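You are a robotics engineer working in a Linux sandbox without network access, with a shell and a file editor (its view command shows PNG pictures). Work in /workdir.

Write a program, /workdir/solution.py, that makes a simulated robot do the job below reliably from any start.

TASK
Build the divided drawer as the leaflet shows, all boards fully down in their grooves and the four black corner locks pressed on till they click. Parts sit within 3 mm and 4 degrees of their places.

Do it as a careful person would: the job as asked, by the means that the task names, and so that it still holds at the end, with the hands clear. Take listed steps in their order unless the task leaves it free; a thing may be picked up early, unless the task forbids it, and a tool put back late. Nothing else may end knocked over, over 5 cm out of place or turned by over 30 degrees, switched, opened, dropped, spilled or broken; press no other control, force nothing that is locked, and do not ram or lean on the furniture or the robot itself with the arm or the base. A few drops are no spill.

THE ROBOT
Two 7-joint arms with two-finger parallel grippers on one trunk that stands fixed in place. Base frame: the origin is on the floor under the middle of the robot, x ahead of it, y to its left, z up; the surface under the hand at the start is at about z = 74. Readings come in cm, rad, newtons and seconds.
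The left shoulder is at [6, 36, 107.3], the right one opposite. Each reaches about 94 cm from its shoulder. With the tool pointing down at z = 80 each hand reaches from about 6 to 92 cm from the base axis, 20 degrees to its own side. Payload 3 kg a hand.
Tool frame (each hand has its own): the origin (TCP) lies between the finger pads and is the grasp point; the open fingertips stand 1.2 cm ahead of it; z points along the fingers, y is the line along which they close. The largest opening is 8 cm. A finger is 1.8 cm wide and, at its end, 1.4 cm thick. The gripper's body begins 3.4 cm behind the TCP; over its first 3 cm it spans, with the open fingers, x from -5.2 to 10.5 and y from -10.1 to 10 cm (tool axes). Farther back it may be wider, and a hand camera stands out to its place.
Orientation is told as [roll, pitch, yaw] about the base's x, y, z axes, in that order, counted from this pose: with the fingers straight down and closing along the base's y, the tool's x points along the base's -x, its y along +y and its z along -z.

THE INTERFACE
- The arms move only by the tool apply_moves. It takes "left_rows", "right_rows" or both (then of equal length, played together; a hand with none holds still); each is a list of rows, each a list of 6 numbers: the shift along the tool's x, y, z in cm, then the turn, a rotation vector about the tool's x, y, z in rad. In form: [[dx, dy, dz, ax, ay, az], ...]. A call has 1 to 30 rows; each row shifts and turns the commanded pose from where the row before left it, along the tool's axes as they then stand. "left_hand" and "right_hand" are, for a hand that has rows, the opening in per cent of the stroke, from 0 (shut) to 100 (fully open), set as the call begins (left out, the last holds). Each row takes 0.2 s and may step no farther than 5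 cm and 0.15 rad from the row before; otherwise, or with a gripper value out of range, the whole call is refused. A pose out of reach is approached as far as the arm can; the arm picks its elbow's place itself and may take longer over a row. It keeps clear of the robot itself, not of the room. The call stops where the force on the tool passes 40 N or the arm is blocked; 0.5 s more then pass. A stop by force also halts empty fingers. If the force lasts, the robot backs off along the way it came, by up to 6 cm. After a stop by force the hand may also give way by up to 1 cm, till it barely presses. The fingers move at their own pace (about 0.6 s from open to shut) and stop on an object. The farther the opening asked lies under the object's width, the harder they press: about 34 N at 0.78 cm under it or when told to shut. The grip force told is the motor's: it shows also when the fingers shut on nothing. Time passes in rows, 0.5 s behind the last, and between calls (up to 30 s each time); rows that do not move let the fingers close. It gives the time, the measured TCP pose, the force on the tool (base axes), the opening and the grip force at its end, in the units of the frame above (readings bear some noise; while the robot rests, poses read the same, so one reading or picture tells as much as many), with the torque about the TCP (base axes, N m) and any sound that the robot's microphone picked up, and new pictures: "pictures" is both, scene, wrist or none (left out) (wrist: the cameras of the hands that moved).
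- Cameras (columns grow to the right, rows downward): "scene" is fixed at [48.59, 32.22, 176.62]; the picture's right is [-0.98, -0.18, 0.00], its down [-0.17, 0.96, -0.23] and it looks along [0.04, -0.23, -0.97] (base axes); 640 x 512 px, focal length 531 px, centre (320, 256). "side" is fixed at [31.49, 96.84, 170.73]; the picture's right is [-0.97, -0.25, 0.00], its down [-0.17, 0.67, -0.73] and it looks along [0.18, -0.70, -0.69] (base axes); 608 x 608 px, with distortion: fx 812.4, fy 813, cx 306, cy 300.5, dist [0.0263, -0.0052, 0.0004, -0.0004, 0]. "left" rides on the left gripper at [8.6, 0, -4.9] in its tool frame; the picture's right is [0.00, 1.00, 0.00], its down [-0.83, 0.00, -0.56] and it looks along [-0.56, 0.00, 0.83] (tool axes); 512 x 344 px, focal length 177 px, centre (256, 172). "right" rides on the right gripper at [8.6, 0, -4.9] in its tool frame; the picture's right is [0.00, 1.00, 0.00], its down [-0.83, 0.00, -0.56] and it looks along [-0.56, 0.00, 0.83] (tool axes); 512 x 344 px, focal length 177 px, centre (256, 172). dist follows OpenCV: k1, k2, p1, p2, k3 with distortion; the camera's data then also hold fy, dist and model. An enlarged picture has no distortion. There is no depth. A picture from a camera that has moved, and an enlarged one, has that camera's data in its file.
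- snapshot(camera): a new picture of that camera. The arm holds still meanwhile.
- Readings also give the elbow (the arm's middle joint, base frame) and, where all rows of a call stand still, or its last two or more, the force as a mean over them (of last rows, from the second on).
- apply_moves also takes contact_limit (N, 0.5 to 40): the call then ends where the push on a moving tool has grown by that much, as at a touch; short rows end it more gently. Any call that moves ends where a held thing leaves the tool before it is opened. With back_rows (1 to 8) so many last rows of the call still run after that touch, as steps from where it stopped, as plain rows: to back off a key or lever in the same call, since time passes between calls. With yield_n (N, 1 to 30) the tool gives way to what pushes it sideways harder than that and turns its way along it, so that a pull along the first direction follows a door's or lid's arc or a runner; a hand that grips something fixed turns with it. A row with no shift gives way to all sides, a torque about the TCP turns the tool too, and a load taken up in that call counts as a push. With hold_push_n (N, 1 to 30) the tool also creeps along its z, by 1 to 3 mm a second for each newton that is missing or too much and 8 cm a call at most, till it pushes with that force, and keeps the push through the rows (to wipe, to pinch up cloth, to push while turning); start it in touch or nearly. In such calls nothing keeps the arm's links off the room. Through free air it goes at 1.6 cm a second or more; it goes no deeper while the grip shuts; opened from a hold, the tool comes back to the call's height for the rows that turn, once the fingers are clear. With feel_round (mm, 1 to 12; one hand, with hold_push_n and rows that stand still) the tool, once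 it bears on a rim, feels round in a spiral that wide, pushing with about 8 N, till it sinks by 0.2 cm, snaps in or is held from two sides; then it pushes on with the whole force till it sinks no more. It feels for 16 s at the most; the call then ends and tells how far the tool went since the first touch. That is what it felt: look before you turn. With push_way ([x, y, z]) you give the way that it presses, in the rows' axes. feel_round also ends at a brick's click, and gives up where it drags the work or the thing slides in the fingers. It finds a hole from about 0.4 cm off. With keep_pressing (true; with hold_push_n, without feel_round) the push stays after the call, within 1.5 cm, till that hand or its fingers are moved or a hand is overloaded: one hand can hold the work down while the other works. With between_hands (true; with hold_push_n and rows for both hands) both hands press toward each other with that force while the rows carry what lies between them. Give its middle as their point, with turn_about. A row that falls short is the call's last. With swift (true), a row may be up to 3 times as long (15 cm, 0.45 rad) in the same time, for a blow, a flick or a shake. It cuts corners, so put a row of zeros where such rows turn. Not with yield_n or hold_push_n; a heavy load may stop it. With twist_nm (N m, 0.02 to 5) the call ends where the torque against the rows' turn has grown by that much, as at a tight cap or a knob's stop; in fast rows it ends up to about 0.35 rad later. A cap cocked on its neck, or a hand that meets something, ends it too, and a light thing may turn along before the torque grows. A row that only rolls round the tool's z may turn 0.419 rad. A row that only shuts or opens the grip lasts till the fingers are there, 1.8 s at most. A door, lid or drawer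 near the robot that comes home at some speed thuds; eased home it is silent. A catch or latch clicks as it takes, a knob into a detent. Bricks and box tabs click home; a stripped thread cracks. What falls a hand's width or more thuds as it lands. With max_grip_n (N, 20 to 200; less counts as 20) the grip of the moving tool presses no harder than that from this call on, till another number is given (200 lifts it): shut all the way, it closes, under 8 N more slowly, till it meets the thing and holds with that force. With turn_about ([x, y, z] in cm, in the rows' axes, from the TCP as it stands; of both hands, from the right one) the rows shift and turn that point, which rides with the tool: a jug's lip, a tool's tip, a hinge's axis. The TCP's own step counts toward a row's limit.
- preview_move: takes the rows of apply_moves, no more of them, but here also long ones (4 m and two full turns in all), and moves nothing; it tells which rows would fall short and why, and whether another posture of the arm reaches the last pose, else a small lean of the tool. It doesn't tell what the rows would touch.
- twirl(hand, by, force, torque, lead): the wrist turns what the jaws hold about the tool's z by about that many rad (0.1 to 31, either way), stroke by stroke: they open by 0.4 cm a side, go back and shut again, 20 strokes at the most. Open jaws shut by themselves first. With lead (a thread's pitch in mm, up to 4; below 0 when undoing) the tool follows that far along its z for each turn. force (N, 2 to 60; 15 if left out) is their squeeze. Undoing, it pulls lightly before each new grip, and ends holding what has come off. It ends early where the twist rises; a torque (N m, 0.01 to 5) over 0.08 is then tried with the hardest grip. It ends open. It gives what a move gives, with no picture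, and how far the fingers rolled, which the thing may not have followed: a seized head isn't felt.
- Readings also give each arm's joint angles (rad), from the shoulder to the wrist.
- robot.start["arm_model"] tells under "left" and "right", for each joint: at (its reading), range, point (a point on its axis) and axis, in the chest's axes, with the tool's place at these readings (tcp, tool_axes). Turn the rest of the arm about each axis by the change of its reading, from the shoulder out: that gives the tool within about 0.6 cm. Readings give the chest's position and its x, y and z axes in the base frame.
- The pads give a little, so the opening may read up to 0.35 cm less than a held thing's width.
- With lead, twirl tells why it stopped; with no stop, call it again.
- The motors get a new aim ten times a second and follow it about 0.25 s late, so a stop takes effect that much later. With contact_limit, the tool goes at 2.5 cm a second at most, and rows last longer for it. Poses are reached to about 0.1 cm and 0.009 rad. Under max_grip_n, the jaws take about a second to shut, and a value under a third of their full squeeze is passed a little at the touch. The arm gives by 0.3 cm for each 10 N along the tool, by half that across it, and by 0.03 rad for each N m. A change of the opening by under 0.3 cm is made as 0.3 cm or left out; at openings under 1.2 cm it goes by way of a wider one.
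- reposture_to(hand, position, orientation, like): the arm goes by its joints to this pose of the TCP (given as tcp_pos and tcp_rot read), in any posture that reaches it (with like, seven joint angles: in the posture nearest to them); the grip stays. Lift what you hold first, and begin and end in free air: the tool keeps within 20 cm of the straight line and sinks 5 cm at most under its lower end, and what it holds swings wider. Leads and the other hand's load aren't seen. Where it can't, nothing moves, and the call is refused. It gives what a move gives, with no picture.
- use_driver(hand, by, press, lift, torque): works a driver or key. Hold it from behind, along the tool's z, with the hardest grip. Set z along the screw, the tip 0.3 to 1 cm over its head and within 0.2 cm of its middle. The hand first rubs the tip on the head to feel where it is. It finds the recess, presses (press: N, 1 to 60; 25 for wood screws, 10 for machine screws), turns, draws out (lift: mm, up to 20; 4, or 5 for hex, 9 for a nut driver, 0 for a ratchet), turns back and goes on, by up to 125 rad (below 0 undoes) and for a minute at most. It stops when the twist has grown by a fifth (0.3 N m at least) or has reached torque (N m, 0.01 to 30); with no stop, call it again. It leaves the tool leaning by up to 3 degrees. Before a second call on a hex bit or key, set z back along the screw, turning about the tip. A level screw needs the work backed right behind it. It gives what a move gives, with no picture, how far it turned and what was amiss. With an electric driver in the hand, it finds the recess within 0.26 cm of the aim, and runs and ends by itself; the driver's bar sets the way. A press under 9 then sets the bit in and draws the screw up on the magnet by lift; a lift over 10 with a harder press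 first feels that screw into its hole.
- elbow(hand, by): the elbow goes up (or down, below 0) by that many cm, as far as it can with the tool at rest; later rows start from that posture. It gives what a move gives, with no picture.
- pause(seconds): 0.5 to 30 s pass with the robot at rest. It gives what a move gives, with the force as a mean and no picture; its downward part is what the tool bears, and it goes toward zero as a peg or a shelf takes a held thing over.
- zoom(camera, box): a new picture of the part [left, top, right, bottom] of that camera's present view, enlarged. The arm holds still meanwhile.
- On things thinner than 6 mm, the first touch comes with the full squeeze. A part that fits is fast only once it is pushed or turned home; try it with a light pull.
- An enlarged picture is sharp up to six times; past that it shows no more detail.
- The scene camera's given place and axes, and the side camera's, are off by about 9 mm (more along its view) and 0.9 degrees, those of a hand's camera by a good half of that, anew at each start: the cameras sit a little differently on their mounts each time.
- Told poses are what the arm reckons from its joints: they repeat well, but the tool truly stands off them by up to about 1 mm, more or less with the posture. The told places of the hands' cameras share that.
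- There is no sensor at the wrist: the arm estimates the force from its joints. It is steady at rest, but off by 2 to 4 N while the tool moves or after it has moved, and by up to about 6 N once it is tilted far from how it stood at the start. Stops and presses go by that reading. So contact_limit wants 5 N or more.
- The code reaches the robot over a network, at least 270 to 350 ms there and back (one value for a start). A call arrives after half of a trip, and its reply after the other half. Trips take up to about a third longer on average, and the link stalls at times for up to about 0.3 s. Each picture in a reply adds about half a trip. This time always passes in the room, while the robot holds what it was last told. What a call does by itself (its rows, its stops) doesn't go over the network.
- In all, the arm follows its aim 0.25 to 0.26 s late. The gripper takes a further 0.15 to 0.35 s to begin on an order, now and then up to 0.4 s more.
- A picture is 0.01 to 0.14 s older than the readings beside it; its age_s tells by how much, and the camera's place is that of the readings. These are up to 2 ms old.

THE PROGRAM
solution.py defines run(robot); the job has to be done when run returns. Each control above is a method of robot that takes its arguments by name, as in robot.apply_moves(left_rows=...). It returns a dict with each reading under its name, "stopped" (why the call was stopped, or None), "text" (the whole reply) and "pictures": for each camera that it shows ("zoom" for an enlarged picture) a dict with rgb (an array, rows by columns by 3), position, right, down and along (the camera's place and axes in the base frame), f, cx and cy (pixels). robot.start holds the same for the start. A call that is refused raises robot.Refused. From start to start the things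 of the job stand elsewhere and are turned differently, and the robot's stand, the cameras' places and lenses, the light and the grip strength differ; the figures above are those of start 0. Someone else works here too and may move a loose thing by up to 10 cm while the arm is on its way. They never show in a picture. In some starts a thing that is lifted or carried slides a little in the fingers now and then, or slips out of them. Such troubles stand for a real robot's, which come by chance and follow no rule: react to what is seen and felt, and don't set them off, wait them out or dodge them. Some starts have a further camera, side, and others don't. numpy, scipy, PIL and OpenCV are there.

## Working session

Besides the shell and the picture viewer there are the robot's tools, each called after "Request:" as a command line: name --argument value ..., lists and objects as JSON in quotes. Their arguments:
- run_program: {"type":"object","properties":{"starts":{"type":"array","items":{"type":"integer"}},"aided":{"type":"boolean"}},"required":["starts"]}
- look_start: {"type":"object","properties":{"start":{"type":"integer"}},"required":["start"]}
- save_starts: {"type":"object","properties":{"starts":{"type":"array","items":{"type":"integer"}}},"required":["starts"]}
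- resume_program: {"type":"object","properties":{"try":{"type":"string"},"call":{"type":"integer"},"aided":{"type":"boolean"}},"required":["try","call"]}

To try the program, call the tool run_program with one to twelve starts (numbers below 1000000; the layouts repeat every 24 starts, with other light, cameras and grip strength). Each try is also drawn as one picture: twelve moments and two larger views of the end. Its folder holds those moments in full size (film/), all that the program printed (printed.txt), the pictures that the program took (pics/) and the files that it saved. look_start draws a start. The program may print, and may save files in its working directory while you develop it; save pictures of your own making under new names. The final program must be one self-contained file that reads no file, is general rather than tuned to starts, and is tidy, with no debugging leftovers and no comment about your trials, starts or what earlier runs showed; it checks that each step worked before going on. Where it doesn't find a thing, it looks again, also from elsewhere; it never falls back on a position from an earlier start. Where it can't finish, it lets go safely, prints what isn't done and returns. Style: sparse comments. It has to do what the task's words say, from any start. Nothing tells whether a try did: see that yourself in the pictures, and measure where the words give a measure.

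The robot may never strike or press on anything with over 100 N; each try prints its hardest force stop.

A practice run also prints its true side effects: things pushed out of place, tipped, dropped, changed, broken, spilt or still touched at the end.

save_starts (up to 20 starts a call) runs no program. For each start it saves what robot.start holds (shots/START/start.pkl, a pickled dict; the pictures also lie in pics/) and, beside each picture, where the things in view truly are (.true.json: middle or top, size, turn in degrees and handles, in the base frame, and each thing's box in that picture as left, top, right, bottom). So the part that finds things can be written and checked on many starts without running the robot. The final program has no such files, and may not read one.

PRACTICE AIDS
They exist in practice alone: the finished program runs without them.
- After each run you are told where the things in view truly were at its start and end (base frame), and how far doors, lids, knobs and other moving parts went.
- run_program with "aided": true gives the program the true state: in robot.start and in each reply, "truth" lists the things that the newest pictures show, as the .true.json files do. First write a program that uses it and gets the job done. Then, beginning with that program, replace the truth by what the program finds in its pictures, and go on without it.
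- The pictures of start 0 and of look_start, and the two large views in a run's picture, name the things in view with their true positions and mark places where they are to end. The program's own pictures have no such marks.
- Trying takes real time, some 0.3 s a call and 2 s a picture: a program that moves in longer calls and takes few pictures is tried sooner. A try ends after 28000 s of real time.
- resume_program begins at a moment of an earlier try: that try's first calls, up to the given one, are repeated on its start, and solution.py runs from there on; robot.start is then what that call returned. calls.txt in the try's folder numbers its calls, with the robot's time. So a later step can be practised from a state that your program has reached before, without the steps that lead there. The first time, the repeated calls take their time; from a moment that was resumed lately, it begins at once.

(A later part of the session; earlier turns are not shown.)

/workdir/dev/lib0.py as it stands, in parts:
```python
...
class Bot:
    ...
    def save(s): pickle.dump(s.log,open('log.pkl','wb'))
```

Request:
run_program --starts '[1,4,8,11,17,22,6,9,10,13,14,15]' --aided true

```text
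start 1: the program ran to its end; ended at 301 s after 122 calls; force stops 0; side effects: none; picture: runs/021_start1/film.png
truly, at the start (base frame, cm): drawer front middle [65.6, 36.4, 77.6], turned -180.0 degrees; drawer back middle [65.6, 30.8, 77.2], turned -180.0 degrees; long divider middle [65.6, 27.1, 76.8], turned 0.0 degrees; long divider middle [65.6, 23.7, 76.8], turned 0.0 degrees; long divider middle [61.8, -15.5, 76.8], turned -4.0 degrees; short divider middle [61.6, -19.0, 76.8], turned -4.0 degrees; short divider middle [61.4, -22.4, 76.8], turned -4.0 degrees; short divider middle [61.2, -25.9, 76.8], turned -4.0 degrees; corner lock middle [44.5, -23.5, 74.6], turned -20.0 degrees; corner lock middle [74.0, -31.8, 74.6], turned 89.0 degrees; corner lock middle [80.9, -17.5, 74.6], turned -122.0 degrees; corner lock middle [84.9, -11.0, 74.6], turned 97.0 degrees; narrow board holder middle [61.5, -20.7, 74.9], turned -94.0 degrees; blue valve middle [73.0, -38.5, 76.7], turned -90.0 degrees; drawer base middle [63.3, 3.6, 77.4], turned -90.0 degrees; wide board holder middle [65.6, 29.6, 74.9], turned -90.0 degrees
truly, at the end (base frame, cm): drawer front middle [49.4, 3.6, 77.1], turned -90.0 degrees; drawer back middle [74.3, 3.5, 77.5], turned -90.0 degrees; long divider middle [65.6, 27.1, 76.8], turned 0.0 degrees; long divider middle [62.5, 9.5, 78.5], turned -62.0 degrees; long divider middle [61.8, -15.5, 76.8], turned -4.0 degrees; short divider middle [61.6, -19.0, 76.8], turned -4.0 degrees; short divider middle [61.4, -22.4, 76.8], turned -4.0 degrees; short divider middle [61.2, -25.9, 76.8], turned -4.0 degrees; corner lock middle [44.5, -23.5, 74.6], turned -20.0 degrees; corner lock middle [74.0, -31.8, 74.6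], turned 89.0 degrees; corner lock middle [80.9, -17.5, 74.6], turned -122.0 degrees; corner lock middle [84.9, -11.0, 74.6], turned 97.0 degrees
truly, parts that move: jack crank turns from 0 (shut) to 5400 (open) degrees: -0 at the start, -0 to -0 on the way, -0 at the end
Not done: the long divider doesn't get fully down. Parts not fitted: {'long divider': 3, 'short divider': 3, 'corner lock': 4}

start 4: the program ran to its end; ended at 600 s after 251 calls; force stops 1, the hardest at 69 N; side effects: none; picture: runs/021_start4/film.png
truly, at the start (base frame, cm): drawer front middle [48.1, -9.9, 77.6], turned -179.0 degrees; drawer back middle [48.2, -15.5, 77.2], turned -179.0 degrees; long divider middle [48.3, -19.2, 76.8], turned 1.0 degrees; long divider middle [48.4, -22.6, 76.8], turned 1.0 degrees; long divider middle [47.1, -61.2, 76.8], turned -4.0 degrees; short divider middle [46.9, -64.7, 76.8], turned -4.0 degrees; short divider middle [46.7, -68.2, 76.8], turned -4.0 degrees; short divider middle [46.5, -71.7, 76.8], turned -4.0 degrees; corner lock middle [31.5, -73.5, 74.6], turned -13.0 degrees; corner lock middle [64.2, -65.7, 74.6], turned 115.0 degrees; corner lock middle [30.6, -43.9, 74.6], turned 0.0 degrees; corner lock middle [65.2, -49.1, 74.6], turned -162.0 degrees; drawer base middle [48.2, -41.4, 77.4], turned -90.0 degrees; wide board holder middle [48.2, -16.7, 74.9], turned -89.0 degrees; narrow board holder middle [46.8, -66.4, 74.9], turned -94.0 degrees
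truly, at the end (base frame, cm): drawer front middle [34.6, -41.5, 77.1], turned -90.0 degrees; drawer back middle [59.6, -41.6, 77.5], turned -90.0 degrees; long divider middle [53.3, -41.5, 77.1], turned -90.0 degrees; long divider middle [42.1, -41.5, 77.1], turned -90.0 degrees; long divider middle [47.7, -41.5, 77.1], turned 90.0 degrees; short divider middle [47.7, -48.2, 77.1], turned 0.0 degrees; short divider middle [47.7, -41.6, 77.1], turned 0.0 degrees; short divider middle [47.6, -35.0, 77.1], turned 0.0 degrees; corner lock middle [36.9, -55.3, 80.9], turned -92.0 degrees; corner lock middle [59.5, -55.6, 80.9], turned 124.0 degrees; corner lock middle [30.6, -43.9, 74.6], turned 0.0 degrees; corner lock middle [36.9, -27.7, 80.9], turned -84.0 degrees; drawer base middle [48.5, -41.5, 77.4], turned -90.0 degrees; wide board holder middle [48.2, -16.8, 74.9], turned -89.0 degrees; narrow board holder middle [46.8, -66.4, 74.9], turned -94.0 degrees; drawer leaflet middle [80.8, -34.6, 87.3], turned -82.0 degrees
Not done: the left hand doesn't get to its place. Parts not fitted: {'corner lock': 1}

start 8: the program ran to its end; ended at 749 s after 302 calls; force stops 0; side effects: none; picture: runs/021_start8/film.png
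truly, at the start (base frame, cm): drawer front middle [35.7, 29.9, 77.6], turned -136.0 degrees; drawer back middle [39.6, 25.9, 77.2], turned -136.0 degrees; long divider middle [42.2, 23.2, 76.8], turned 44.0 degrees; long divider middle [44.6, 20.8, 76.8], turned 44.0 degrees; long divider middle [70.8, -9.1, 76.8], turned 45.0 degrees; short divider middle [73.3, -11.6, 76.8], turned 45.0 degrees; short divider middle [75.8, -14.0, 76.8], turned 45.0 degrees; short divider middle [78.3, -16.5, 76.8], turned 45.0 degrees; corner lock middle [65.4, -25.8, 74.6], turned 127.0 degrees; corner lock middle [88.8, -4.8, 74.6], turned 93.0 degrees; corner lock middle [56.4, -14.9, 74.6], turned 82.0 degrees; corner lock middle [91.2, -12.0, 74.6], turned 12.0 degrees; narrow board holder middle [74.6, -12.8, 74.9], turned -45.0 degrees; wide board holder middle [40.5, 25.0, 74.9], turned -46.0 degrees; drawer base middle [59.9, 8.4, 77.4], turned -45.0 degrees; blue valve middle [96.6, -14.4, 76.7], turned -45.0 degrees
truly, at the end (base frame, cm): drawer front middle [50.2, -1.4, 77.1], turned -45.0 degrees; drawer back middle [67.8, 16.3, 77.5], turned -45.0 degrees; long divider middle [59.4, 7.9, 77.1], turned 135.0 degrees; long divider middle [55.5, 3.9, 77.1], turned -45.0 degrees; long divider middle [63.4, 11.9, 77.1], turned 135.0 degrees; short divider middle [64.2, 3.3, 77.1], turned 45.0 degrees; short divider middle [59.5, 7.9, 77.1], turned 45.0 degrees; short divider middle [54.7, 12.5, 77.1], turned 45.0 degrees; corner lock middle [77.7, 6.4, 80.9], turned -70.0 degrees; corner lock middle [42.1, 10.0, 80.9], turned 27.0 degrees; corner lock middle [57.8, 26.1, 80.9], turned -172.0 degrees; corner lock middle [61.7, -9.5, 80.9], turned 124.0 degrees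; jack table middle [30.4, 79.9, 75.0], slid to -0.0 (shut 0.0, open 30.0)
truly, parts that move: jack table slides from 0 (shut) to 300 (open) mm: -0 at the start, -0 to -0 on the way, -0 at the end; jack crank turns from 0 (shut) to 5400 (open) degrees: -0 at the start, -0 to -0 on the way, -0 at the end

start 11: the program ran to its end; ended at 818 s after 343 calls; force stops 0; side effects: none; picture: runs/021_start11/film.png
truly, at the start (base frame, cm): drawer front middle [36.6, 36.4, 77.6], turned -134.0 degrees; drawer back middle [40.7, 32.5, 77.2], turned -134.0 degrees; long divider middle [43.4, 30.0, 76.8], turned 46.0 degrees; long divider middle [45.8, 27.6, 76.8], turned 46.0 degrees; long divider middle [71.4, -0.4, 76.8], turned 49.0 degrees; short divider middle [74.0, -2.7, 76.8], turned 49.0 degrees; short divider middle [76.7, -5.0, 76.8], turned 49.0 degrees; short divider middle [79.3, -7.3, 76.8], turned 49.0 degrees; corner lock middle [64.0, -15.5, 74.6], turned -151.0 degrees; corner lock middle [87.0, 18.9, 74.6], turned -2.0 degrees; corner lock middle [84.8, -9.8, 74.6], turned -45.0 degrees; corner lock middle [71.4, -24.3, 74.6], turned 140.0 degrees; wide board holder middle [41.6, 31.7, 74.9], turned -44.0 degrees; drawer leaflet middle [75.4, 44.0, 87.3], turned -58.0 degrees; drawer base middle [59.9, 15.5, 77.4], turned -45.0 degrees
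truly, at the end (base frame, cm): drawer front middle [49.8, 5.2, 77.1], turned -46.0 degrees; drawer back middle [67.6, 22.7, 77.5], turned -46.0 degrees; long divider middle [59.2, 14.4, 77.1], turned 134.0 degrees; long divider middle [55.1, 10.5, 77.1], turned -46.0 degrees; long divider middle [63.2, 18.3, 77.1], turned 134.0 degrees; short divider middle [63.7, 9.7, 77.1], turned 44.0 degrees; short divider middle [59.2, 14.4, 77.1], turned 44.0 degrees; short divider middle [54.6, 19.2, 77.1], turned 44.0 degrees; corner lock middle [77.4, 12.6, 80.9], turned -140.0 degrees; corner lock middle [61.0, -3.0, 80.9], turned -14.0 degrees; corner lock middle [41.8, 16.8, 80.9], turned -81.0 degrees; corner lock middle [57.8, 32.7, 80.9], turned -47.0 degrees; jack crank middle [20.4, 77.0, 72.5], turned to -0.0 degrees (shut 0.0, open 5400.0); jack table middle [30.4, 87.0, 75.0], slid to -0.0 (shut 0.0, open 30.0)
truly, parts that move: jack crank turns from 0 (shut) to 5400 (open) degrees: -0 at the start, -0 to -0 on the way, -0 at the end; jack table slides from 0 (shut) to 300 (open) mm: -0 at the start, -0 to -0 on the way, -0 at the end

start 17: the program ran to its end; ended at 658 s after 259 calls; force stops 0; side effects: none; picture: runs/021_start17/film.png
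truly, at the start (base frame, cm): drawer front middle [44.8, 31.0, 77.6], turned -137.0 degrees; drawer back middle [48.7, 26.9, 77.2], turned -137.0 degrees; long divider middle [51.2, 24.2, 76.8], turned 43.0 degrees; long divider middle [53.5, 21.7, 76.8], turned 43.0 degrees; long divider middle [75.1, -9.8, 76.8], turned 46.0 degrees; short divider middle [77.6, -12.2, 76.8], turned 46.0 degrees; short divider middle [80.2, -14.6, 76.8], turned 46.0 degrees; short divider middle [82.7, -17.0, 76.8], turned 46.0 degrees; corner lock middle [55.5, -14.7, 74.6], turned -52.0 degrees; corner lock middle [52.7, -9.9, 74.6], turned -150.0 degrees; corner lock middle [90.3, -17.5, 74.6], turned -26.0 degrees; corner lock middle [70.5, -28.8, 74.6], turned 123.0 degrees; wide board holder middle [49.5, 26.0, 74.9], turned -47.0 degrees; drawer base middle [63.4, 4.9, 77.4], turned -45.0 degrees; narrow board holder middle [78.9, -13.4, 74.9], turned -44.0 degrees; drawer leaflet middle [90.1, 21.9, 87.3], turned -46.0 degrees
truly, at the end (base frame, cm): drawer front middle [53.5, -4.9, 77.1], turned -45.0 degrees; drawer back middle [71.2, 12.6, 77.5], turned -45.0 degrees; long divider middle [62.8, 4.4, 77.1], turned -45.0 degrees; long divider middle [58.9, 0.4, 77.1], turned -45.0 degrees; long divider middle [66.8, 8.3, 77.1], turned 135.0 degrees; short divider middle [67.5, -0.3, 77.1], turned 45.0 degrees; short divider middle [62.8, 4.4, 77.1], turned 45.0 degrees; short divider middle [58.3, 9.0, 77.1], turned 45.0 degrees; corner lock middle [61.4, 22.6, 80.9], turned 107.0 degrees; corner lock middle [64.9, -13.0, 80.9], turned -44.0 degrees; corner lock middle [95.7, -9.3, 74.6], turned -28.0 degrees; corner lock middle [81.1, 2.7, 80.9], turned -91.0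 degrees; jack crank middle [23.9, 66.4, 72.5], turned to -0.0 degrees (shut 0.0, open 5400.0); jack table middle [33.9, 76.4, 75.0], slid to -0.0 (shut 0.0, open 30.0)
truly, parts that move: jack crank turns from 0 (shut) to 5400 (open) degrees: -0 at the start, -0 to -0 on the way, -0 at the end; jack table slides from 0 (shut) to 300 (open) mm: -0 at the start, -0 to -0 on the way, -0 at the end
Not done: no hand can bring a lock to its stud. Parts not fitted: {'corner lock': 1}

start 22: the program ran to its end; ended at 741 s after 318 calls; force stops 0; side effects: none; picture: runs/021_start22/film.png
truly, at the start (base frame, cm): drawer front middle [71.5, 24.8, 77.6], turned 180.0 degrees; drawer back middle [71.5, 19.1, 77.2], turned 180.0 degrees; long divider middle [71.4, 15.4, 76.8], turned 0.0 degrees; long divider middle [71.4, 12.0, 76.8], turned 0.0 degrees; long divider middle [75.7, -25.5, 76.8], turned -6.0 degrees; short divider middle [75.3, -28.9, 76.8], turned -6.0 degrees; short divider middle [75.0, -32.4, 76.8], turned -6.0 degrees; short divider middle [74.7, -35.9, 76.8], turned -6.0 degrees; corner lock middle [56.9, -36.4, 74.6], turned -136.0 degrees; corner lock middle [54.3, -15.4, 74.6], turned 75.0 degrees; corner lock middle [75.8, -41.9, 74.6], turned -84.0 degrees; corner lock middle [92.1, -39.5, 74.6], turned 165.0 degrees; wide board holder middle [71.4, 17.9, 74.9], turned -90.0 degrees; narrow board holder middle [75.2, -30.7, 74.9], turned -96.0 degrees; drawer base middle [73.2, -6.4, 77.4], turned -90.0 degrees; drawer leaflet middle [98.9, 5.9, 87.3], turned -88.0 degrees
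truly, at the end (base frame, cm): drawer front middle [59.3, -6.2, 77.1], turned -90.0 degrees; drawer back middle [84.2, -6.1, 77.5], turned -90.0 degrees; long divider middle [77.9, -6.1, 77.1], turned 90.0 degrees; long divider middle [72.3, -6.2, 77.1], turned -90.0 degrees; long divider middle [66.7, -6.2, 77.1], turned 90.0 degrees; short divider middle [72.3, -12.8, 77.1], turned 0.0 degrees; short divider middle [72.3, -6.2, 77.1], turned 0.0 degrees; short divider middle [72.3, 0.5, 77.1], turned 0.0 degrees; corner lock middle [61.6, -20.0, 80.9], turned 26.0 degrees; corner lock middle [84.1, 7.9, 80.9], turned 39.0 degrees; corner lock middle [84.2, -20.1, 80.9], turned 42.0 degrees; corner lock middle [61.5, 7.6, 80.9], turned 164.0 degrees
truly, parts that move: jack crank turns from 0 (shut) to 5400 (open) degrees: -0 at the start, -0 to -0 on the way, -0 at the end

start 6: the program ran to its end; ended at 321 s after 144 calls; force stops 0; side effects: none; picture: runs/021_start6/film.png
truly, at the start (base frame, cm): drawer front middle [49.3, 0.7, 77.6], turned -177.0 degrees; drawer back middle [49.6, -4.9, 77.2], turned -177.0 degrees; long divider middle [49.8, -8.6, 76.8], turned 3.0 degrees; long divider middle [50.0, -12.0, 76.8], turned 3.0 degrees; long divider middle [47.4, -51.0, 76.8], turned -2.0 degrees; short divider middle [47.3, -54.5, 76.8], turned -2.0 degrees; short divider middle [47.2, -58.0, 76.8], turned -2.0 degrees; short divider middle [47.1, -61.5, 76.8], turned -2.0 degrees; corner lock middle [30.2, -40.3, 74.6], turned -29.0 degrees; corner lock middle [35.4, -67.2, 74.6], turned -49.0 degrees; corner lock middle [31.9, -55.6, 74.6], turned -50.0 degrees; corner lock middle [63.6, -65.6, 74.6], turned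 -161.0 degrees; wide board holder middle [49.7, -6.1, 74.9], turned -87.0 degrees; narrow board holder middle [47.2, -56.2, 74.9], turned -92.0 degrees; drawer base middle [48.3, -31.4, 77.4], turned -90.0 degrees; blue valve middle [58.0, -73.5, 76.7], turned -90.0 degrees
truly, at the end (base frame, cm): drawer front middle [34.4, -31.3, 77.1], turned -90.0 degrees; drawer back middle [59.3, -31.3, 77.5], turned -90.0 degrees; long divider middle [49.8, -8.6, 76.8], turned 3.0 degrees; long divider middle [50.0, -12.0, 76.8], turned 3.0 degrees; long divider middle [42.0, -31.3, 77.1], turned 90.0 degrees; short divider middle [47.3, -54.5, 76.8], turned -2.0 degrees; short divider middle [47.2, -58.0, 76.8], turned -2.0 degrees; short divider middle [47.1, -61.5, 76.8], turned -2.0 degrees; corner lock middle [30.2, -40.3, 74.6], turned -29.0 degrees; corner lock middle [35.4, -67.2, 74.6], turned -49.0 degrees; corner lock middle [31.9, -55.6, 74.6], turned -50.0 degrees; corner lock middle [63.6, -65.6, 74.6], turned -161.0 degrees
truly, parts that move: jack crank turns from 0 (shut) to 5400 (open) degrees: -0 at the start, -0 to -0 on the way, -0 at the end
Not done: the long divider doesn't get fully down. Parts not fitted: {'long divider': 3, 'short divider': 3, 'corner lock': 4}

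start 9: the program ran to its end; ended at 581 s after 267 calls; force stops 0; side effects: none; picture: runs/021_start9/film.png
truly, at the start (base frame, cm): drawer front middle [50.0, 0.0, 77.6], turned -180.0 degrees; drawer back middle [50.0, -5.6, 77.2], turned -180.0 degrees; long divider middle [50.0, -9.3, 76.8], turned 0.0 degrees; long divider middle [50.0, -12.7, 76.8], turned 0.0 degrees; long divider middle [47.2, -50.4, 76.8], turned -5.0 degrees; short divider middle [46.8, -53.9, 76.8], turned -5.0 degrees; short divider middle [46.5, -57.4, 76.8], turned -5.0 degrees; short divider middle [46.2, -60.9, 76.8], turned -5.0 degrees; corner lock middle [30.5, -57.9, 74.6], turned -129.0 degrees; corner lock middle [40.3, -66.8, 74.6], turned -87.0 degrees; corner lock middle [65.7, -47.3, 74.6], turned 14.0 degrees; corner lock middle [54.0, -67.0, 74.6], turned 105.0 degrees; wide board holder middle [50.0, -6.8, 74.9], turned -90.0 degrees; narrow board holder middle [46.7, -55.6, 74.9], turned -95.0 degrees; drawer base middle [48.2, -31.4, 77.4], turned -90.0 degrees; blue valve middle [58.0, -73.5, 76.7], turned -90.0 degrees
truly, at the end (base frame, cm): drawer front middle [34.5, -31.4, 77.1], turned -90.0 degrees; drawer back middle [59.5, -31.1, 77.5], turned -90.0 degrees; long divider middle [53.2, -31.2, 77.1], turned -90.0 degrees; long divider middle [42.0, -31.2, 77.1], turned -90.0 degrees; long divider middle [47.6, -31.2, 77.1], turned 90.0 degrees; short divider middle [47.6, -37.8, 77.1], turned 0.0 degrees; short divider middle [47.6, -31.2, 77.1], turned 1.0 degrees; short divider middle [47.6, -24.6, 77.1], turned 0.0 degrees; corner lock middle [59.4, -17.1, 80.9], turned -134.0 degrees; corner lock middle [37.0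, -45.1, 80.9], turned -179.0 degrees; corner lock middle [36.8, -17.5, 80.9], turned 80.0 degrees; corner lock middle [59.6, -45.1, 80.9], turned 57.0 degrees
truly, parts that move: jack crank turns from 0 (shut) to 5400 (open) degrees: -0 at the start, -0 to -0 on the way, -0 at the end

start 10: the program ran to its end; ended at 701 s after 305 calls; force stops 0; side effects: none; picture: runs/021_start10/film.png
truly, at the start (base frame, cm): drawer front middle [53.9, 30.2, 77.6], turned -178.0 degrees; drawer back middle [54.1, 24.6, 77.2], turned -178.0 degrees; long divider middle [54.3, 20.9, 76.8], turned 2.0 degrees; long divider middle [54.4, 17.5, 76.8], turned 2.0 degrees; long divider middle [54.0, -24.1, 76.8], turned -2.0 degrees; short divider middle [53.9, -27.6, 76.8], turned -2.0 degrees; short divider middle [53.8, -31.1, 76.8], turned -2.0 degrees; short divider middle [53.6, -34.6, 76.8], turned -2.0 degrees; corner lock middle [41.0, -20.1, 74.6], turned -139.0 degrees; corner lock middle [37.7, -31.9, 74.6], turned -121.0 degrees; corner lock middle [73.6, -35.6, 74.6], turned 41.0 degrees; corner lock middle [67.0, -19.2, 74.6], turned -87.0 degrees; narrow board holder middle [53.8, -29.4, 74.9], turned -92.0 degrees; wide board holder middle [54.2, 23.4, 74.9], turned -88.0 degrees; drawer base middle [58.2, -1.4, 77.4], turned -90.0 degrees; blue valve middle [68.0, -43.5, 76.7], turned -90.0 degrees
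truly, at the end (base frame, cm): drawer front middle [44.4, -1.2, 77.1], turned -89.0 degrees; drawer back middle [69.4, -1.1, 77.5], turned -90.0 degrees; long divider middle [57.6, -1.1, 77.1], turned 90.0 degrees; long divider middle [52.0, -1.2, 77.1], turned -90.0 degrees; long divider middle [63.2, -1.1, 77.1], turned 90.0 degrees; short divider middle [57.6, -7.8, 77.1], turned 0.0 degrees; short divider middle [57.5, -1.1, 77.1], turned 0.0 degrees; short divider middle [57.6, 5.4, 77.1], turned 0.0 degrees; corner lock middle [69.3, 12.9, 80.9], turned -169.0 degrees; corner lock middle [46.7, 12.6, 80.9], turned -18.0 degrees; corner lock middle [69.5, -15.1, 80.9], turned -9.0 degrees; corner lock middle [46.9, -15.0, 80.9], turned 148.0 degrees

start 13: the program ran to its end; ended at 263 s after 98 calls; force stops 0; side effects: none; picture: runs/021_start13/film.png
truly, at the start (base frame, cm): drawer front middle [57.5, 35.2, 77.6], turned -180.0 degrees; drawer back middle [57.5, 29.5, 77.2], turned -180.0 degrees; long divider middle [57.5, 25.8, 76.8], turned 0.0 degrees; long divider middle [57.5, 22.4, 76.8], turned 0.0 degrees; long divider middle [53.3, -16.2, 76.8], turned 0.0 degrees; short divider middle [53.3, -19.7, 76.8], turned 0.0 degrees; short divider middle [53.2, -23.2, 76.8], turned 0.0 degrees; short divider middle [53.2, -26.7, 76.8], turned 0.0 degrees; corner lock middle [37.6, -33.0, 74.6], turned -18.0 degrees; corner lock middle [34.2, -26.1, 74.6], turned 70.0 degrees; corner lock middle [73.3, -26.9, 74.6], turned -110.0 degrees; corner lock middle [66.8, -30.4, 74.6], turned 158.0 degrees; narrow board holder middle [53.3, -21.4, 74.9], turned -90.0 degrees; wide board holder middle [57.5, 28.3, 74.9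], turned -90.0 degrees; blue valve middle [63.0, -38.5, 76.7], turned -90.0 degrees; drawer base middle [53.3, 3.6, 77.4], turned -90.0 degrees
truly, at the end (base frame, cm): drawer front middle [38.9, 3.6, 81.3], turned -90.0 degrees; drawer back middle [57.5, 29.5, 77.2], turned -180.0 degrees; long divider middle [57.5, 25.8, 76.8], turned 0.0 degrees; long divider middle [57.5, 22.4, 76.8], turned 0.0 degrees; long divider middle [53.3, -16.2, 76.8], turned 0.0 degrees; short divider middle [53.3, -19.7, 76.8], turned 0.0 degrees; short divider middle [53.2, -23.2, 76.8], turned 0.0 degrees; short divider middle [53.2, -26.7, 76.8], turned 0.0 degrees; corner lock middle [37.6, -33.0, 74.6], turned -18.0 degrees; corner lock middle [34.2, -26.1, 74.6], turned 70.0 degrees; corner lock middle [73.3, -26.9, 74.6], turned -110.0 degrees; corner lock middle [66.8, -30.4, 74.6], turned 158.0 degrees
truly, parts that move: jack crank turns from 0 (shut) to 5400 (open) degrees: -0 at the start, -0 to -0 on the way, -0 at the end
Not done: the front doesn't get fully down. Parts not fitted: {'front': 1, 'back': 1, 'long divider': 3, 'short divider': 3, 'corner lock': 4}

start 14: the program ran to its end; ended at 224 s after 62 calls; force stops 0; side effects: none; picture: runs/021_start14/film.png
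truly, at the start (base frame, cm): drawer front middle [53.2, 30.2, 77.6], turned 180.0 degrees; drawer back middle [53.2, 24.6, 77.2], turned 180.0 degrees; long divider middle [53.2, 20.9, 76.8], turned 0.0 degrees; long divider middle [53.2, 17.5, 76.8], turned 0.0 degrees; long divider middle [47.9, -24.1, 76.8], turned 5.0 degrees; short divider middle [48.3, -27.6, 76.8], turned 5.0 degrees; short divider middle [48.6, -31.1, 76.8], turned 5.0 degrees; short divider middle [48.9, -34.6, 76.8], turned 5.0 degrees; corner lock middle [28.1, -19.1, 74.6], turned 121.0 degrees; corner lock middle [31.0, -10.7, 74.6], turned -54.0 degrees; corner lock middle [31.5, -33.5, 74.6], turned 68.0 degrees; corner lock middle [29.9, -24.0, 74.6], turned 121.0 degrees; narrow board holder middle [48.4, -29.4, 74.9], turned -85.0 degrees; wide board holder middle [53.2, 23.4, 74.9], turned -90.0 degrees; blue valve middle [58.0, -43.5, 76.7], turned -90.0 degrees; drawer base middle [48.2, -1.4, 77.4], turned -90.0 degrees
truly, at the end (base frame, cm): drawer front middle [48.6, 15.2, 79.1], turned -180.0 degrees; drawer back middle [53.2, 24.6, 77.2], turned 180.0 degrees; long divider middle [53.2, 20.4, 76.7], turned 0.0 degrees; long divider middle [53.2, 18.0, 76.7], turned 0.0 degrees; long divider middle [47.9, -24.1, 76.8], turned 5.0 degrees; short divider middle [48.3, -27.6, 76.8], turned 5.0 degrees; short divider middle [48.6, -31.1, 76.8], turned 5.0 degrees; short divider middle [48.9, -34.6, 76.8], turned 5.0 degrees; corner lock middle [28.1, -19.1, 74.6], turned 121.0 degrees; corner lock middle [31.0, -10.7, 74.6], turned -54.0 degrees; corner lock middle [31.5, -33.5, 74.6], turned 68.0 degrees; corner lock middle [29.9, -24.0, 74.6], turned 121.0 degrees
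truly, parts that move: jack crank turns from 0 (shut) to 5400 (open) degrees: -0 at the start, -0 to -0 on the way, -0 at the end
Not done: the holder isn't to be seen. Parts not fitted: {'front': 1, 'back': 1, 'long divider': 3, 'short divider': 3, 'corner lock': 4}

start 15: the program ran to its end; ended at 323 s after 134 calls; force stops 0; side effects: none; picture: runs/021_start15/film.png
truly, at the start (base frame, cm): drawer front middle [58.6, 35.7, 77.6], turned -179.0 degrees; drawer back middle [58.7, 30.0, 77.2], turned -179.0 degrees; long divider middle [58.7, 26.3, 76.8], turned 1.0 degrees; long divider middle [58.8, 22.9, 76.8], turned 1.0 degrees; long divider middle [62.2, -16.1, 76.8], turned 2.0 degrees; short divider middle [62.4, -19.6, 76.8], turned 2.0 degrees; short divider middle [62.5, -23.1, 76.8], turned 2.0 degrees; short divider middle [62.6, -26.6, 76.8], turned 2.0 degrees; corner lock middle [45.5, -8.1, 74.6], turned -57.0 degrees; corner lock middle [43.8, -21.1, 74.6], turned 128.0 degrees; corner lock middle [48.3, -31.8, 74.6], turned 170.0 degrees; corner lock middle [78.1, -27.0, 74.6], turned -74.0 degrees; wide board holder middle [58.7, 28.8, 74.9], turned -89.0 degrees; narrow board holder middle [62.4, -21.3, 74.9], turned -88.0 degrees; blue valve middle [73.0, -38.5, 76.7], turned -90.0 degrees; drawer base middle [63.3, 3.6, 77.4], turned -90.0 degrees
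truly, at the end (base frame, cm): drawer front middle [49.4, 3.6, 77.1], turned -90.0 degrees; drawer back middle [74.4, 3.6, 77.5], turned -90.0 degrees; long divider middle [58.7, 26.3, 76.8], turned 1.0 degrees; long divider middle [57.0, 3.6, 77.1], turned -90.0 degrees; long divider middle [62.2, -16.1, 76.8], turned 2.0 degrees; short divider middle [62.4, -19.6, 76.8], turned 2.0 degrees; short divider middle [62.5, -23.1, 76.8], turned 2.0 degrees; short divider middle [62.6, -26.6, 76.8], turned 2.0 degrees; corner lock middle [45.5, -8.1, 74.6], turned -57.0 degrees; corner lock middle [43.8, -21.1, 74.6], turned 128.0 degrees; corner lock middle [48.3, -31.8, 74.6], turned 170.0 degrees; corner lock middle [78.1, -27.0, 74.6], turned -74.0 degrees
Not done: the long divider doesn't get fully down. Parts not fitted: {'long divider': 3, 'short divider': 3, 'corner lock': 4}
```

```bash
cd /workdir; for s in 1 13; do echo "=== $s"; grep -v " pic " runs/021_start$s/trace.txt | cut -c1-190 | awk '/SLIPPED|INSPECT.*\[/{c=8} {a[NR]=$0} c>0{if(c==8)for(i=NR-7;i<NR;i++)if(!(i in d)){print a[i]; d[i]=1}; print; d[NR]=1; c--}' | head -48; done
```

```text
=== 1
[54 39] INSPECT back down
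[54 39] PLAN long divider left holder slot [ 0.   -5.95] hold [-4.7  0.   4. ] tilt 0.33 camx -1 slack 17.1 18.6 cost 0.3
[56 39] track holder True [ 0.017 -0.051 -0.027 -0.002 -0.001  0.   ] 1.01
[57 39] align 0.59 -2/-3,6 slack 17.3
[58 39] guarded -2.97 went [-0.01  0.01 -3.  ] z 78.53 F [ 0.53  1.54 -1.33] gap 1.29 
[59 39] grip [-5.738 -0.     2.233] gap 0.59
[61 39]   ! apply_moves stopped in row 14 (left hand): the held thing left the tool; the commanded pose is now the measured one [] {'left_wrist_force': [0.7, -2.6, -0.6]}
[61 39] SLIPPED long divider board at [59.136  7.016 82.551] from [65.555 23.625 74.558]
[69 39]    truth drawer front [49.4, 3.6, 77.1] yaw -90.0 tilt 0 [74.0, 80.2]
[69 39]    truth long divider [62.5, 9.5, 78.5] yaw -62.0 tilt 83 [74.8, 82.3]
[69 39]    truth drawer base [63.3, 3.5, 77.4] yaw -90.0 tilt 0 [74.0, 80.9]
[71 39] PLAN long divider left holder slot [ 0.   -5.95] hold [-4.7  0.   4. ] tilt 0.33 camx -1 slack 17.1 18.6 cost 0.8
[74 40] track holder True [-0.007 -0.004  0.013 -0.001  0.001 -0.   ] 0.75
[75 40] align 0.48 -1/3,0 slack 17.6
[76 40] guarded -3.07 went [ 0.02  0.01 -3.11] z 78.51 F [ 0.27  0.05 -1.1 ] gap 1.29 
=== 13
[15 33] leaflets ['(89.30,-5.46,74.05,-1.27)']
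[15 33] PLAN front left holder slot [0.   5.85] hold [ 4.9 -0.   5.6] tilt 0.33 camx 1 slack 6.3 20.5 cost 0.5
[18 33] track holder True [ 0.037 -0.02   0.124 -0.    -0.001  0.001] 1.08
[19 33] align 0.6 -9/-3,0 slack 6.3
[20 33] guarded -2.87 went [ 0.04 -0.04 -2.8 ] z 80.32 F [-0.15  1.03  1.44] gap 3.08 
[21 33] grip [-6.455 -0.     3.797] gap 1.78
[23 33]   ! apply_moves stopped in row 3 (left hand): the held thing left the tool; the commanded pose is now the measured one [] {'left_wrist_force': [0.9, 0.8, 1.6]}
[23 33] SLIPPED front board at [56.288 31.928 82.64 ] from [57.584 34.053 74.622]
[30 33]    truth drawer front [57.9, 35.1, 77.6] yaw -180.0 tilt 0 [74.5, 80.7]
[30 33]    truth drawer back [57.5, 29.5, 77.2] yaw -180.0 tilt 0 [74.5, 79.9]
[30 33]    truth long divider [57.5, 25.8, 76.8] yaw 0.0 tilt 0 [74.5, 79.1]
[30 33]    truth long divider [57.5, 22.4, 76.8] yaw 0.0 tilt 0 [74.5, 79.1]
[33 34] PLAN front left holder slot [0.   5.85] hold [ 4.9 -0.   5.6] tilt 0.33 camx 1 slack 6.3 20.5 cost 1.0
[37 34] track holder True [-0.031 -0.056 -0.035  0.002  0.001 -0.002] 1.0
[38 34] align 0.33 0/-3,-2 slack 6.3
[39 34] guarded -2.94 went [-0.04  0.04 -2.9 ] z 80.24 F [-0.03  0.33  2.09] gap 3.11 
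[40 34] grip [-6.448  0.     3.771] gap 1.78
[42 34]   ! apply_moves stopped in row 19 (left hand): the held thing left the tool; the commanded pose is now the measured one [] {'left_wrist_force': [0.7, 0.8, -0.8]}
[42 34] SLIPPED front board at [40.354  3.43  81.57 ] from [57.563 33.996 74.597]
[49 34]    truth drawer front [38.9, 3.6, 81.3] yaw -90.0 tilt 10 [77.9, 84.7]
[49 34]    truth drawer base [53.3, 3.6, 77.4] yaw -90.0 tilt 0 [74.0, 80.9]
[52 34] PLAN front left holder slot [0.   5.85] hold [ 4.9 -0.   5.6] tilt 0.33 camx 1 slack 6.3 20.5 cost 1.0
[56 35] track holder True [-0.009  0.052  0.036 -0.003 -0.    -0.   ] 0.84
[57 35] align 0.5 0/-5,0 slack 6.2
[58 35] guarded -2.99 went [ 0.   -0.02 -2.94] z 80.27 F [0.7  1.09 1.84] gap 3.11 
[61 35] grip None gap 3.11
```

```bash
cd /workdir; for s in 1 4 6 8 9 10 11 13 14 15 17 22; do echo "=== $s"; grep "SLIPPED\|  ! \|truth .*tilt [1-9]\|STRAIGHTEN\|INSPECT.*\[\|False\|^[^ ]* [^ ]* grip None" runs/021_start$s/trace.txt | grep -v "heard: snap" | sed 's/; the commanded pose is now the measured one//' | cut -c1-170 | head -14; done
```

```text
=== 1
[61 39]   ! apply_moves stopped in row 14 (left hand): the held thing left the tool [] {'left_wrist_force': [0.7, -2.6, -0.6]}
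[61 39] SLIPPED long divider board at [59.136  7.016 82.551] from [65.555 23.625 74.558]
[69 39]    truth long divider [62.5, 9.5, 78.5] yaw -62.0 tilt 83 [74.8, 82.3]
[79 40] grip None gap 1.29
[86 41] grip None gap 1.29
[93 41] grip None gap 1.29
[100 42] grip None gap 1.29
[107 42] grip None gap 1.29
[114 43] grip None gap 1.29
[121 43] grip None gap 1.29
=== 4
=== 6
[82 46]   ! apply_moves stopped in row 8 (right hand): the held thing left the tool [] {'right_wrist_force': [-0.8, -0.3, 0.3]}
[82 46] SLIPPED long divider board at [ 41.984 -31.242  76.843] from [ 47.383 -51.081  74.531]
[99 47] grip None gap 1.29
[106 48] grip None gap 1.29
[113 48] grip None gap 1.29
[121 49] grip None gap 1.29
[129 49] grip None gap 1.29
[136 50] grip None gap 1.29
[143 51] grip None gap 1.29
=== 8
[164 53]   ! apply_moves stopped in row 4 (right hand): the held thing left the tool [] {'right_wrist_force': [1.0, 0.3, 0.2]}
[164 53] SLIPPED short divider board at [ 75.926 -13.494  82.583] from [ 78.285 -16.535  74.696]
=== 9
=== 10
[252 98] STRAIGHTEN right [0.585, -1.03, -0.653, 2.599, -0.55, 1.485, 0.668] [-0.262, -0.791, -0.026, 2.641, -0.014, 1.292, 0.126]
=== 11
[64 41]   ! apply_moves stopped in row 6 (left hand): the held thing left the tool [] {'left_wrist_force': [-0.2, -1.8, 0.3]}
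[64 41] SLIPPED long divider board at [45.749 27.708 77.077] from [45.822 27.694 74.59 ]
[181 57]   ! apply_moves stopped in row 6 (right hand): the held thing left the tool [] {'right_wrist_force': [-1.4, -0.3, 0.2]}
[181 57] SLIPPED short divider board at [79.193 -7.283 77.077] from [79.16  -7.319 74.589]
=== 13
[23 33]   ! apply_moves stopped in row 3 (left hand): the held thing left the tool [] {'left_wrist_force': [0.9, 0.8, 1.6]}
[23 33] SLIPPED front board at [56.288 31.928 82.64 ] from [57.584 34.053 74.622]
[42 34]   ! apply_moves stopped in row 19 (left hand): the held thing left the tool [] {'left_wrist_force': [0.7, 0.8, -0.8]}
[42 34] SLIPPED front board at [40.354  3.43  81.57 ] from [57.563 33.996 74.597]
[49 34]    truth drawer front [38.9, 3.6, 81.3] yaw -90.0 tilt 10 [77.9, 84.7]
[61 35] grip None gap 3.11
[68 35] grip None gap 3.11
[75 36] grip None gap 3.11
[82 37] grip None gap 3.11
[89 37] grip None gap 3.11
[96 38] grip None gap 3.11
=== 14
[32 37]   ! apply_moves stopped in row 9 (left hand): the held thing left the tool [] {'left_wrist_force': [0.2, 0.4, 0.9]}
[32 37] SLIPPED front board at [43.893 14.423 82.6  ] from [53.096 29.341 74.546]
[39 38]    truth drawer front [48.6, 15.2, 79.1] yaw -180.0 tilt 18 [75.6, 82.7]
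[39 38]    truth long divider [53.2, 20.4, 76.7] yaw 0.0 tilt 18 [74.4, 79.0]
[39 38]    truth long divider [53.2, 18.0, 76.7] yaw 0.0 tilt 18 [74.4, 79.0]
=== 15
[72 42]   ! apply_moves stopped in row 19 (left hand): the held thing left the tool [] {'left_wrist_force': [0.2, 0.1, 1.1]}
[72 42] SLIPPED long divider board at [56.935  3.532 79.049] from [58.782 23.015 74.512]
[90 43] grip None gap 1.3
[97 43] grip None gap 1.3
[105 44] grip None gap 1.3
[112 45] grip None gap 1.3
[119 45] grip None gap 1.3
[126 46] grip None gap 1.3
[133 46] grip None gap 1.3
=== 17
[255 117] take_lock False 3.8
=== 22
```

```bash
cd /workdir; for s in 1 4 6 8 9 10 11 13 14 15 17 22; do echo "=== $s: $(grep -c ' gauge [0-9]' runs/021_start$s/trace.txt) gauges"; awk '$3=="gauge" && $5>0.22' runs/021_start$s/trace.txt | cut -c1-120; grep "gauge_lock" runs/021_start$s/trace.txt | grep -v "\[-*0\. *-*0\. *-*0\. *\]" | cut -c1-100; done; grep -h "gauge_lock" runs/021_start9/trace.txt
```

```text
=== 1: 4 gauges
=== 4: 17 gauges
[25 34] gauge 2 0.42 [ 0.134 -0.027  0.123  0.    -0.021 -0.003] 0.63
[202 74] gauge_lock [ 0.187  0.007 -0.166] 0.44
=== 6: 9 gauges
=== 8: 18 gauges
[63 39] gauge 2 0.29 [-0.005 -0.161 -0.025 -0.    -0.001 -0.01 ] 0.71
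[184 54] gauge 2 1.16 [-0.932 -0.056  0.218  0.    -0.036  0.001] 0.64
[190 56] gauge 6 1.08 [-0.907 -0.006  0.335 -0.    -0.018  0.004] 0.6
[198 58] gauge 2 0.67 [ 0.071  0.036  0.358 -0.    -0.023  0.002] 0.72
=== 9: 19 gauges
=== 10: 21 gauges
[36 38] gauge 2 0.42 [ 0.162 -0.039 -0.116  0.001 -0.02   0.004] 0.75
[47 42] gauge 2 0.45 [ 0.062  0.011 -0.184  0.    -0.02   0.003] 0.75
[115 55] gauge 2 0.23 [ 0.093 -0.061  0.037 -0.002 -0.001  0.011] 0.53
[134 58] gauge 2 1.78 [ 0.409 -0.014 -0.589 -0.    -0.087  0.01 ] 0.7
[140 61] gauge 6 0.76 [ 0.258 -0.031 -0.293 -0.003 -0.032  0.003] 0.51
=== 11: 20 gauges
[24 34] gauge 2 0.67 [-0.15  -0.08  -0.244  0.001  0.03  -0.004] 0.68
[30 36] gauge 6 0.37 [-0.092 -0.074 -0.117  0.002  0.017 -0.003] 0.66
[207 61] gauge 2 1.28 [-0.398  0.041 -0.263  0.001  0.073  0.001] 0.73
=== 13: 0 gauges
=== 14: 0 gauges
=== 15: 6 gauges
[25 34] gauge 2 0.31 [ 0.124 -0.024 -0.083  0.001 -0.015  0.001] 0.75
=== 17: 16 gauges
=== 22: 18 gauges
[34 38] gauge 2 0.59 [ 0.174  0.008 -0.242  0.001 -0.025  0.001] 0.7
[50 42] gauge 2 0.69 [ 0.128  0.013 -0.291  0.    -0.03  -0.   ] 0.72
[140 53] gauge 2 1.29 [-0.008  0.019 -1.248 -0.001 -0.003 -0.004] 0.7
[146 54] gauge 6 1.53 [-0.102  0.013 -1.196 -0.     0.025 -0.001] 0.72
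[201 67] gauge_lock [0. 0. 0.] 0.15
[219 75] gauge_lock [0. 0. 0.] 0.1
[239 82] gauge_lock [0. 0. 0.] 0.37
[259 87] gauge_lock [0. 0. 0.] 0.18
```

```bash
cd /workdir; for s in 6 15; do echo "=== $s"; grep -v " pic " runs/021_start$s/trace.txt | grep -B9 -A1 SLIPPED | cut -c1-170; done; ls runs/021_start14/ runs/021_start1/ runs/021_start13 | grep slip
```

```text
=== 6
[71 43] align 0.38 6/-1,0 slack 17.8
[72 43] guarded -3.06 went [-0.02  0.05 -3.01] z 78.6 F [0.33 0.44 0.66] gap 1.29 
[73 43] grip [-5.772 -0.     2.167] gap 0.59
[77 44] gauge 2 0.11 [-0.06  -0.043 -0.006  0.001  0.    -0.003] 0.64
[77 45] track drawer True [-0.002 -0.006  0.005  0.     0.003 -0.001] 1.06
[78 45] align 0.86 11/-13,1 -2/7,-3 slack 7.9
[79 45] guarded -3.32 went [-0.01 -0.07 -3.28] z 83.03 F [-0.85 -0.13 -0.4 ] gap 0.59 
[81 46] gauge 2 0.05 [-0.04  -0.008  0.012 -0.     0.001  0.   ] 0.66
[82 46]   ! apply_moves stopped in row 8 (right hand): the held thing left the tool; the commanded pose is now the measured one [] {'right_wrist_force': [-0.8, -0.3, 0.3]
[82 46] SLIPPED long divider board at [ 41.984 -31.242  76.843] from [ 47.383 -51.081  74.531]
[89 46]    truth drawer front [34.4, -31.3, 77.1] yaw -90.0 tilt 0 [74.0, 80.2]
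=== 15
[60 41] PLAN long divider left holder slot [ 0.   -5.95] hold [-4.7  0.   4. ] tilt 0.33 camx -1 slack 20.9 18.5 cost 0.3
[62 41] track holder True [-0.022  0.055 -0.023 -0.     0.002  0.001] 1.01
[63 41] align 0.42 0/4,4 slack 21.0
[64 41] guarded -3.02 went [-0.02 -0.04 -3.  ] z 78.53 F [1.34 0.94 0.51] gap 1.3 
[65 41] grip [-5.767 -0.     2.257] gap 0.6
[69 42] gauge 2 0.16 [-0.131  0.037 -0.027 -0.     0.001  0.003] 0.72
[69 42] track drawer True [-0.033  0.013 -0.014  0.001  0.001 -0.   ] 1.09
[71 42] align 0.31 -31/7,-5 -1/-10,7 -2/1,-2 slack 19.6
[72 42]   ! apply_moves stopped in row 19 (left hand): the held thing left the tool; the commanded pose is now the measured one [] {'left_wrist_force': [0.2, 0.1, 1.1]}
[72 42] SLIPPED long divider board at [56.935  3.532 79.049] from [58.782 23.015 74.512]
[79 42]    truth drawer front [49.4, 3.6, 77.1] yaw -90.0 tilt 0 [74.0, 80.2]
d010_slip.jpg
d011_slip.jpg
d012_slip.jpg
d013_slip.jpg
d004_slip.jpg
d005_slip.jpg
d006_slip.jpg
d007_slip.jpg
d009_slip.jpg
d010_slip.jpg
d011_slip.jpg
d012_slip.jpg
d005_slip.jpg
d006_slip.jpg
d007_slip.jpg
d008_slip.jpg
```

```bash
cd /workdir; python3 - <<'EOF'
from PIL import Image
import glob
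fs=[f'runs/021_start1/d0{i}_slip.jpg' for i in (10,11,12)]+[f'runs/021_start14/d00{i}_slip.jpg' for i in (5,6,7)]+[f'runs/021_start13/d0{i:02d}_slip.jpg' for i in (9,10,11)]
im=Image.new('RGB',(1536,1032))
for k,f in enumerate(fs): im.paste(Image.open(f).resize((512,344)),(k%3*512,k//3*344))
im.save('pics/a.png')
EOF
grep -v " pic " runs/021_start4/trace.txt | tail -8 | cut -c1-250; tail -16 runs/021_start4/calls.txt | cut -c1-200
```

```text
[230 83] guarded -0.25 went [ 0.01  0.   -0.01] z 81.81 F [-1.27 -0.32  8.67] gap 2.1 
[231 83] guarded -0.25 went [ 0.    0.   -0.03] z 81.78 F [-3.43 -2.08 18.73] gap 2.1 
[232 83]   ! apply_moves None ['heard: snap'] {'right_wrist_force': [-4.0, -2.6, 22.6]}
[232 83] guarded -0.25 went [-0.01  0.   -0.06] z 81.72 F [-4.07 -2.72 22.89] gap 2.1 
[235 83] press_lock True
[235 87] PLAN lock left (30.62,-43.91,74.00,0.00) grasp (29.78,-43.53,75.65,-24.00) tilt 0.8 stud (11.8, 14.05) (58.94,-26.91,81.89,-54.00) slack 3.0 4.8 cost 11.3
[245 90] ready left 4 0.78 [ 0.068  0.343  0.407  0.007 -0.006 -0.006] (47.64,-41.46,73.94,-0.11)
[251 90] END
236 553.1 s apply_moves
237 556.2 s apply_moves
238 561.9 s apply_moves
239 562.3 s snapshot
240 567.6 s apply_moves
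241 568.0 s snapshot
242 573.7 s apply_moves
243 574.1 s snapshot
244 579.8 s apply_moves
245 580.2 s snapshot
246 590.8 s apply_moves
247 593.3 s apply_moves
248 595.6 s apply_moves
249 596.9 s apply_moves
250 598.0 s apply_moves
251 600.0 s apply_moves
```

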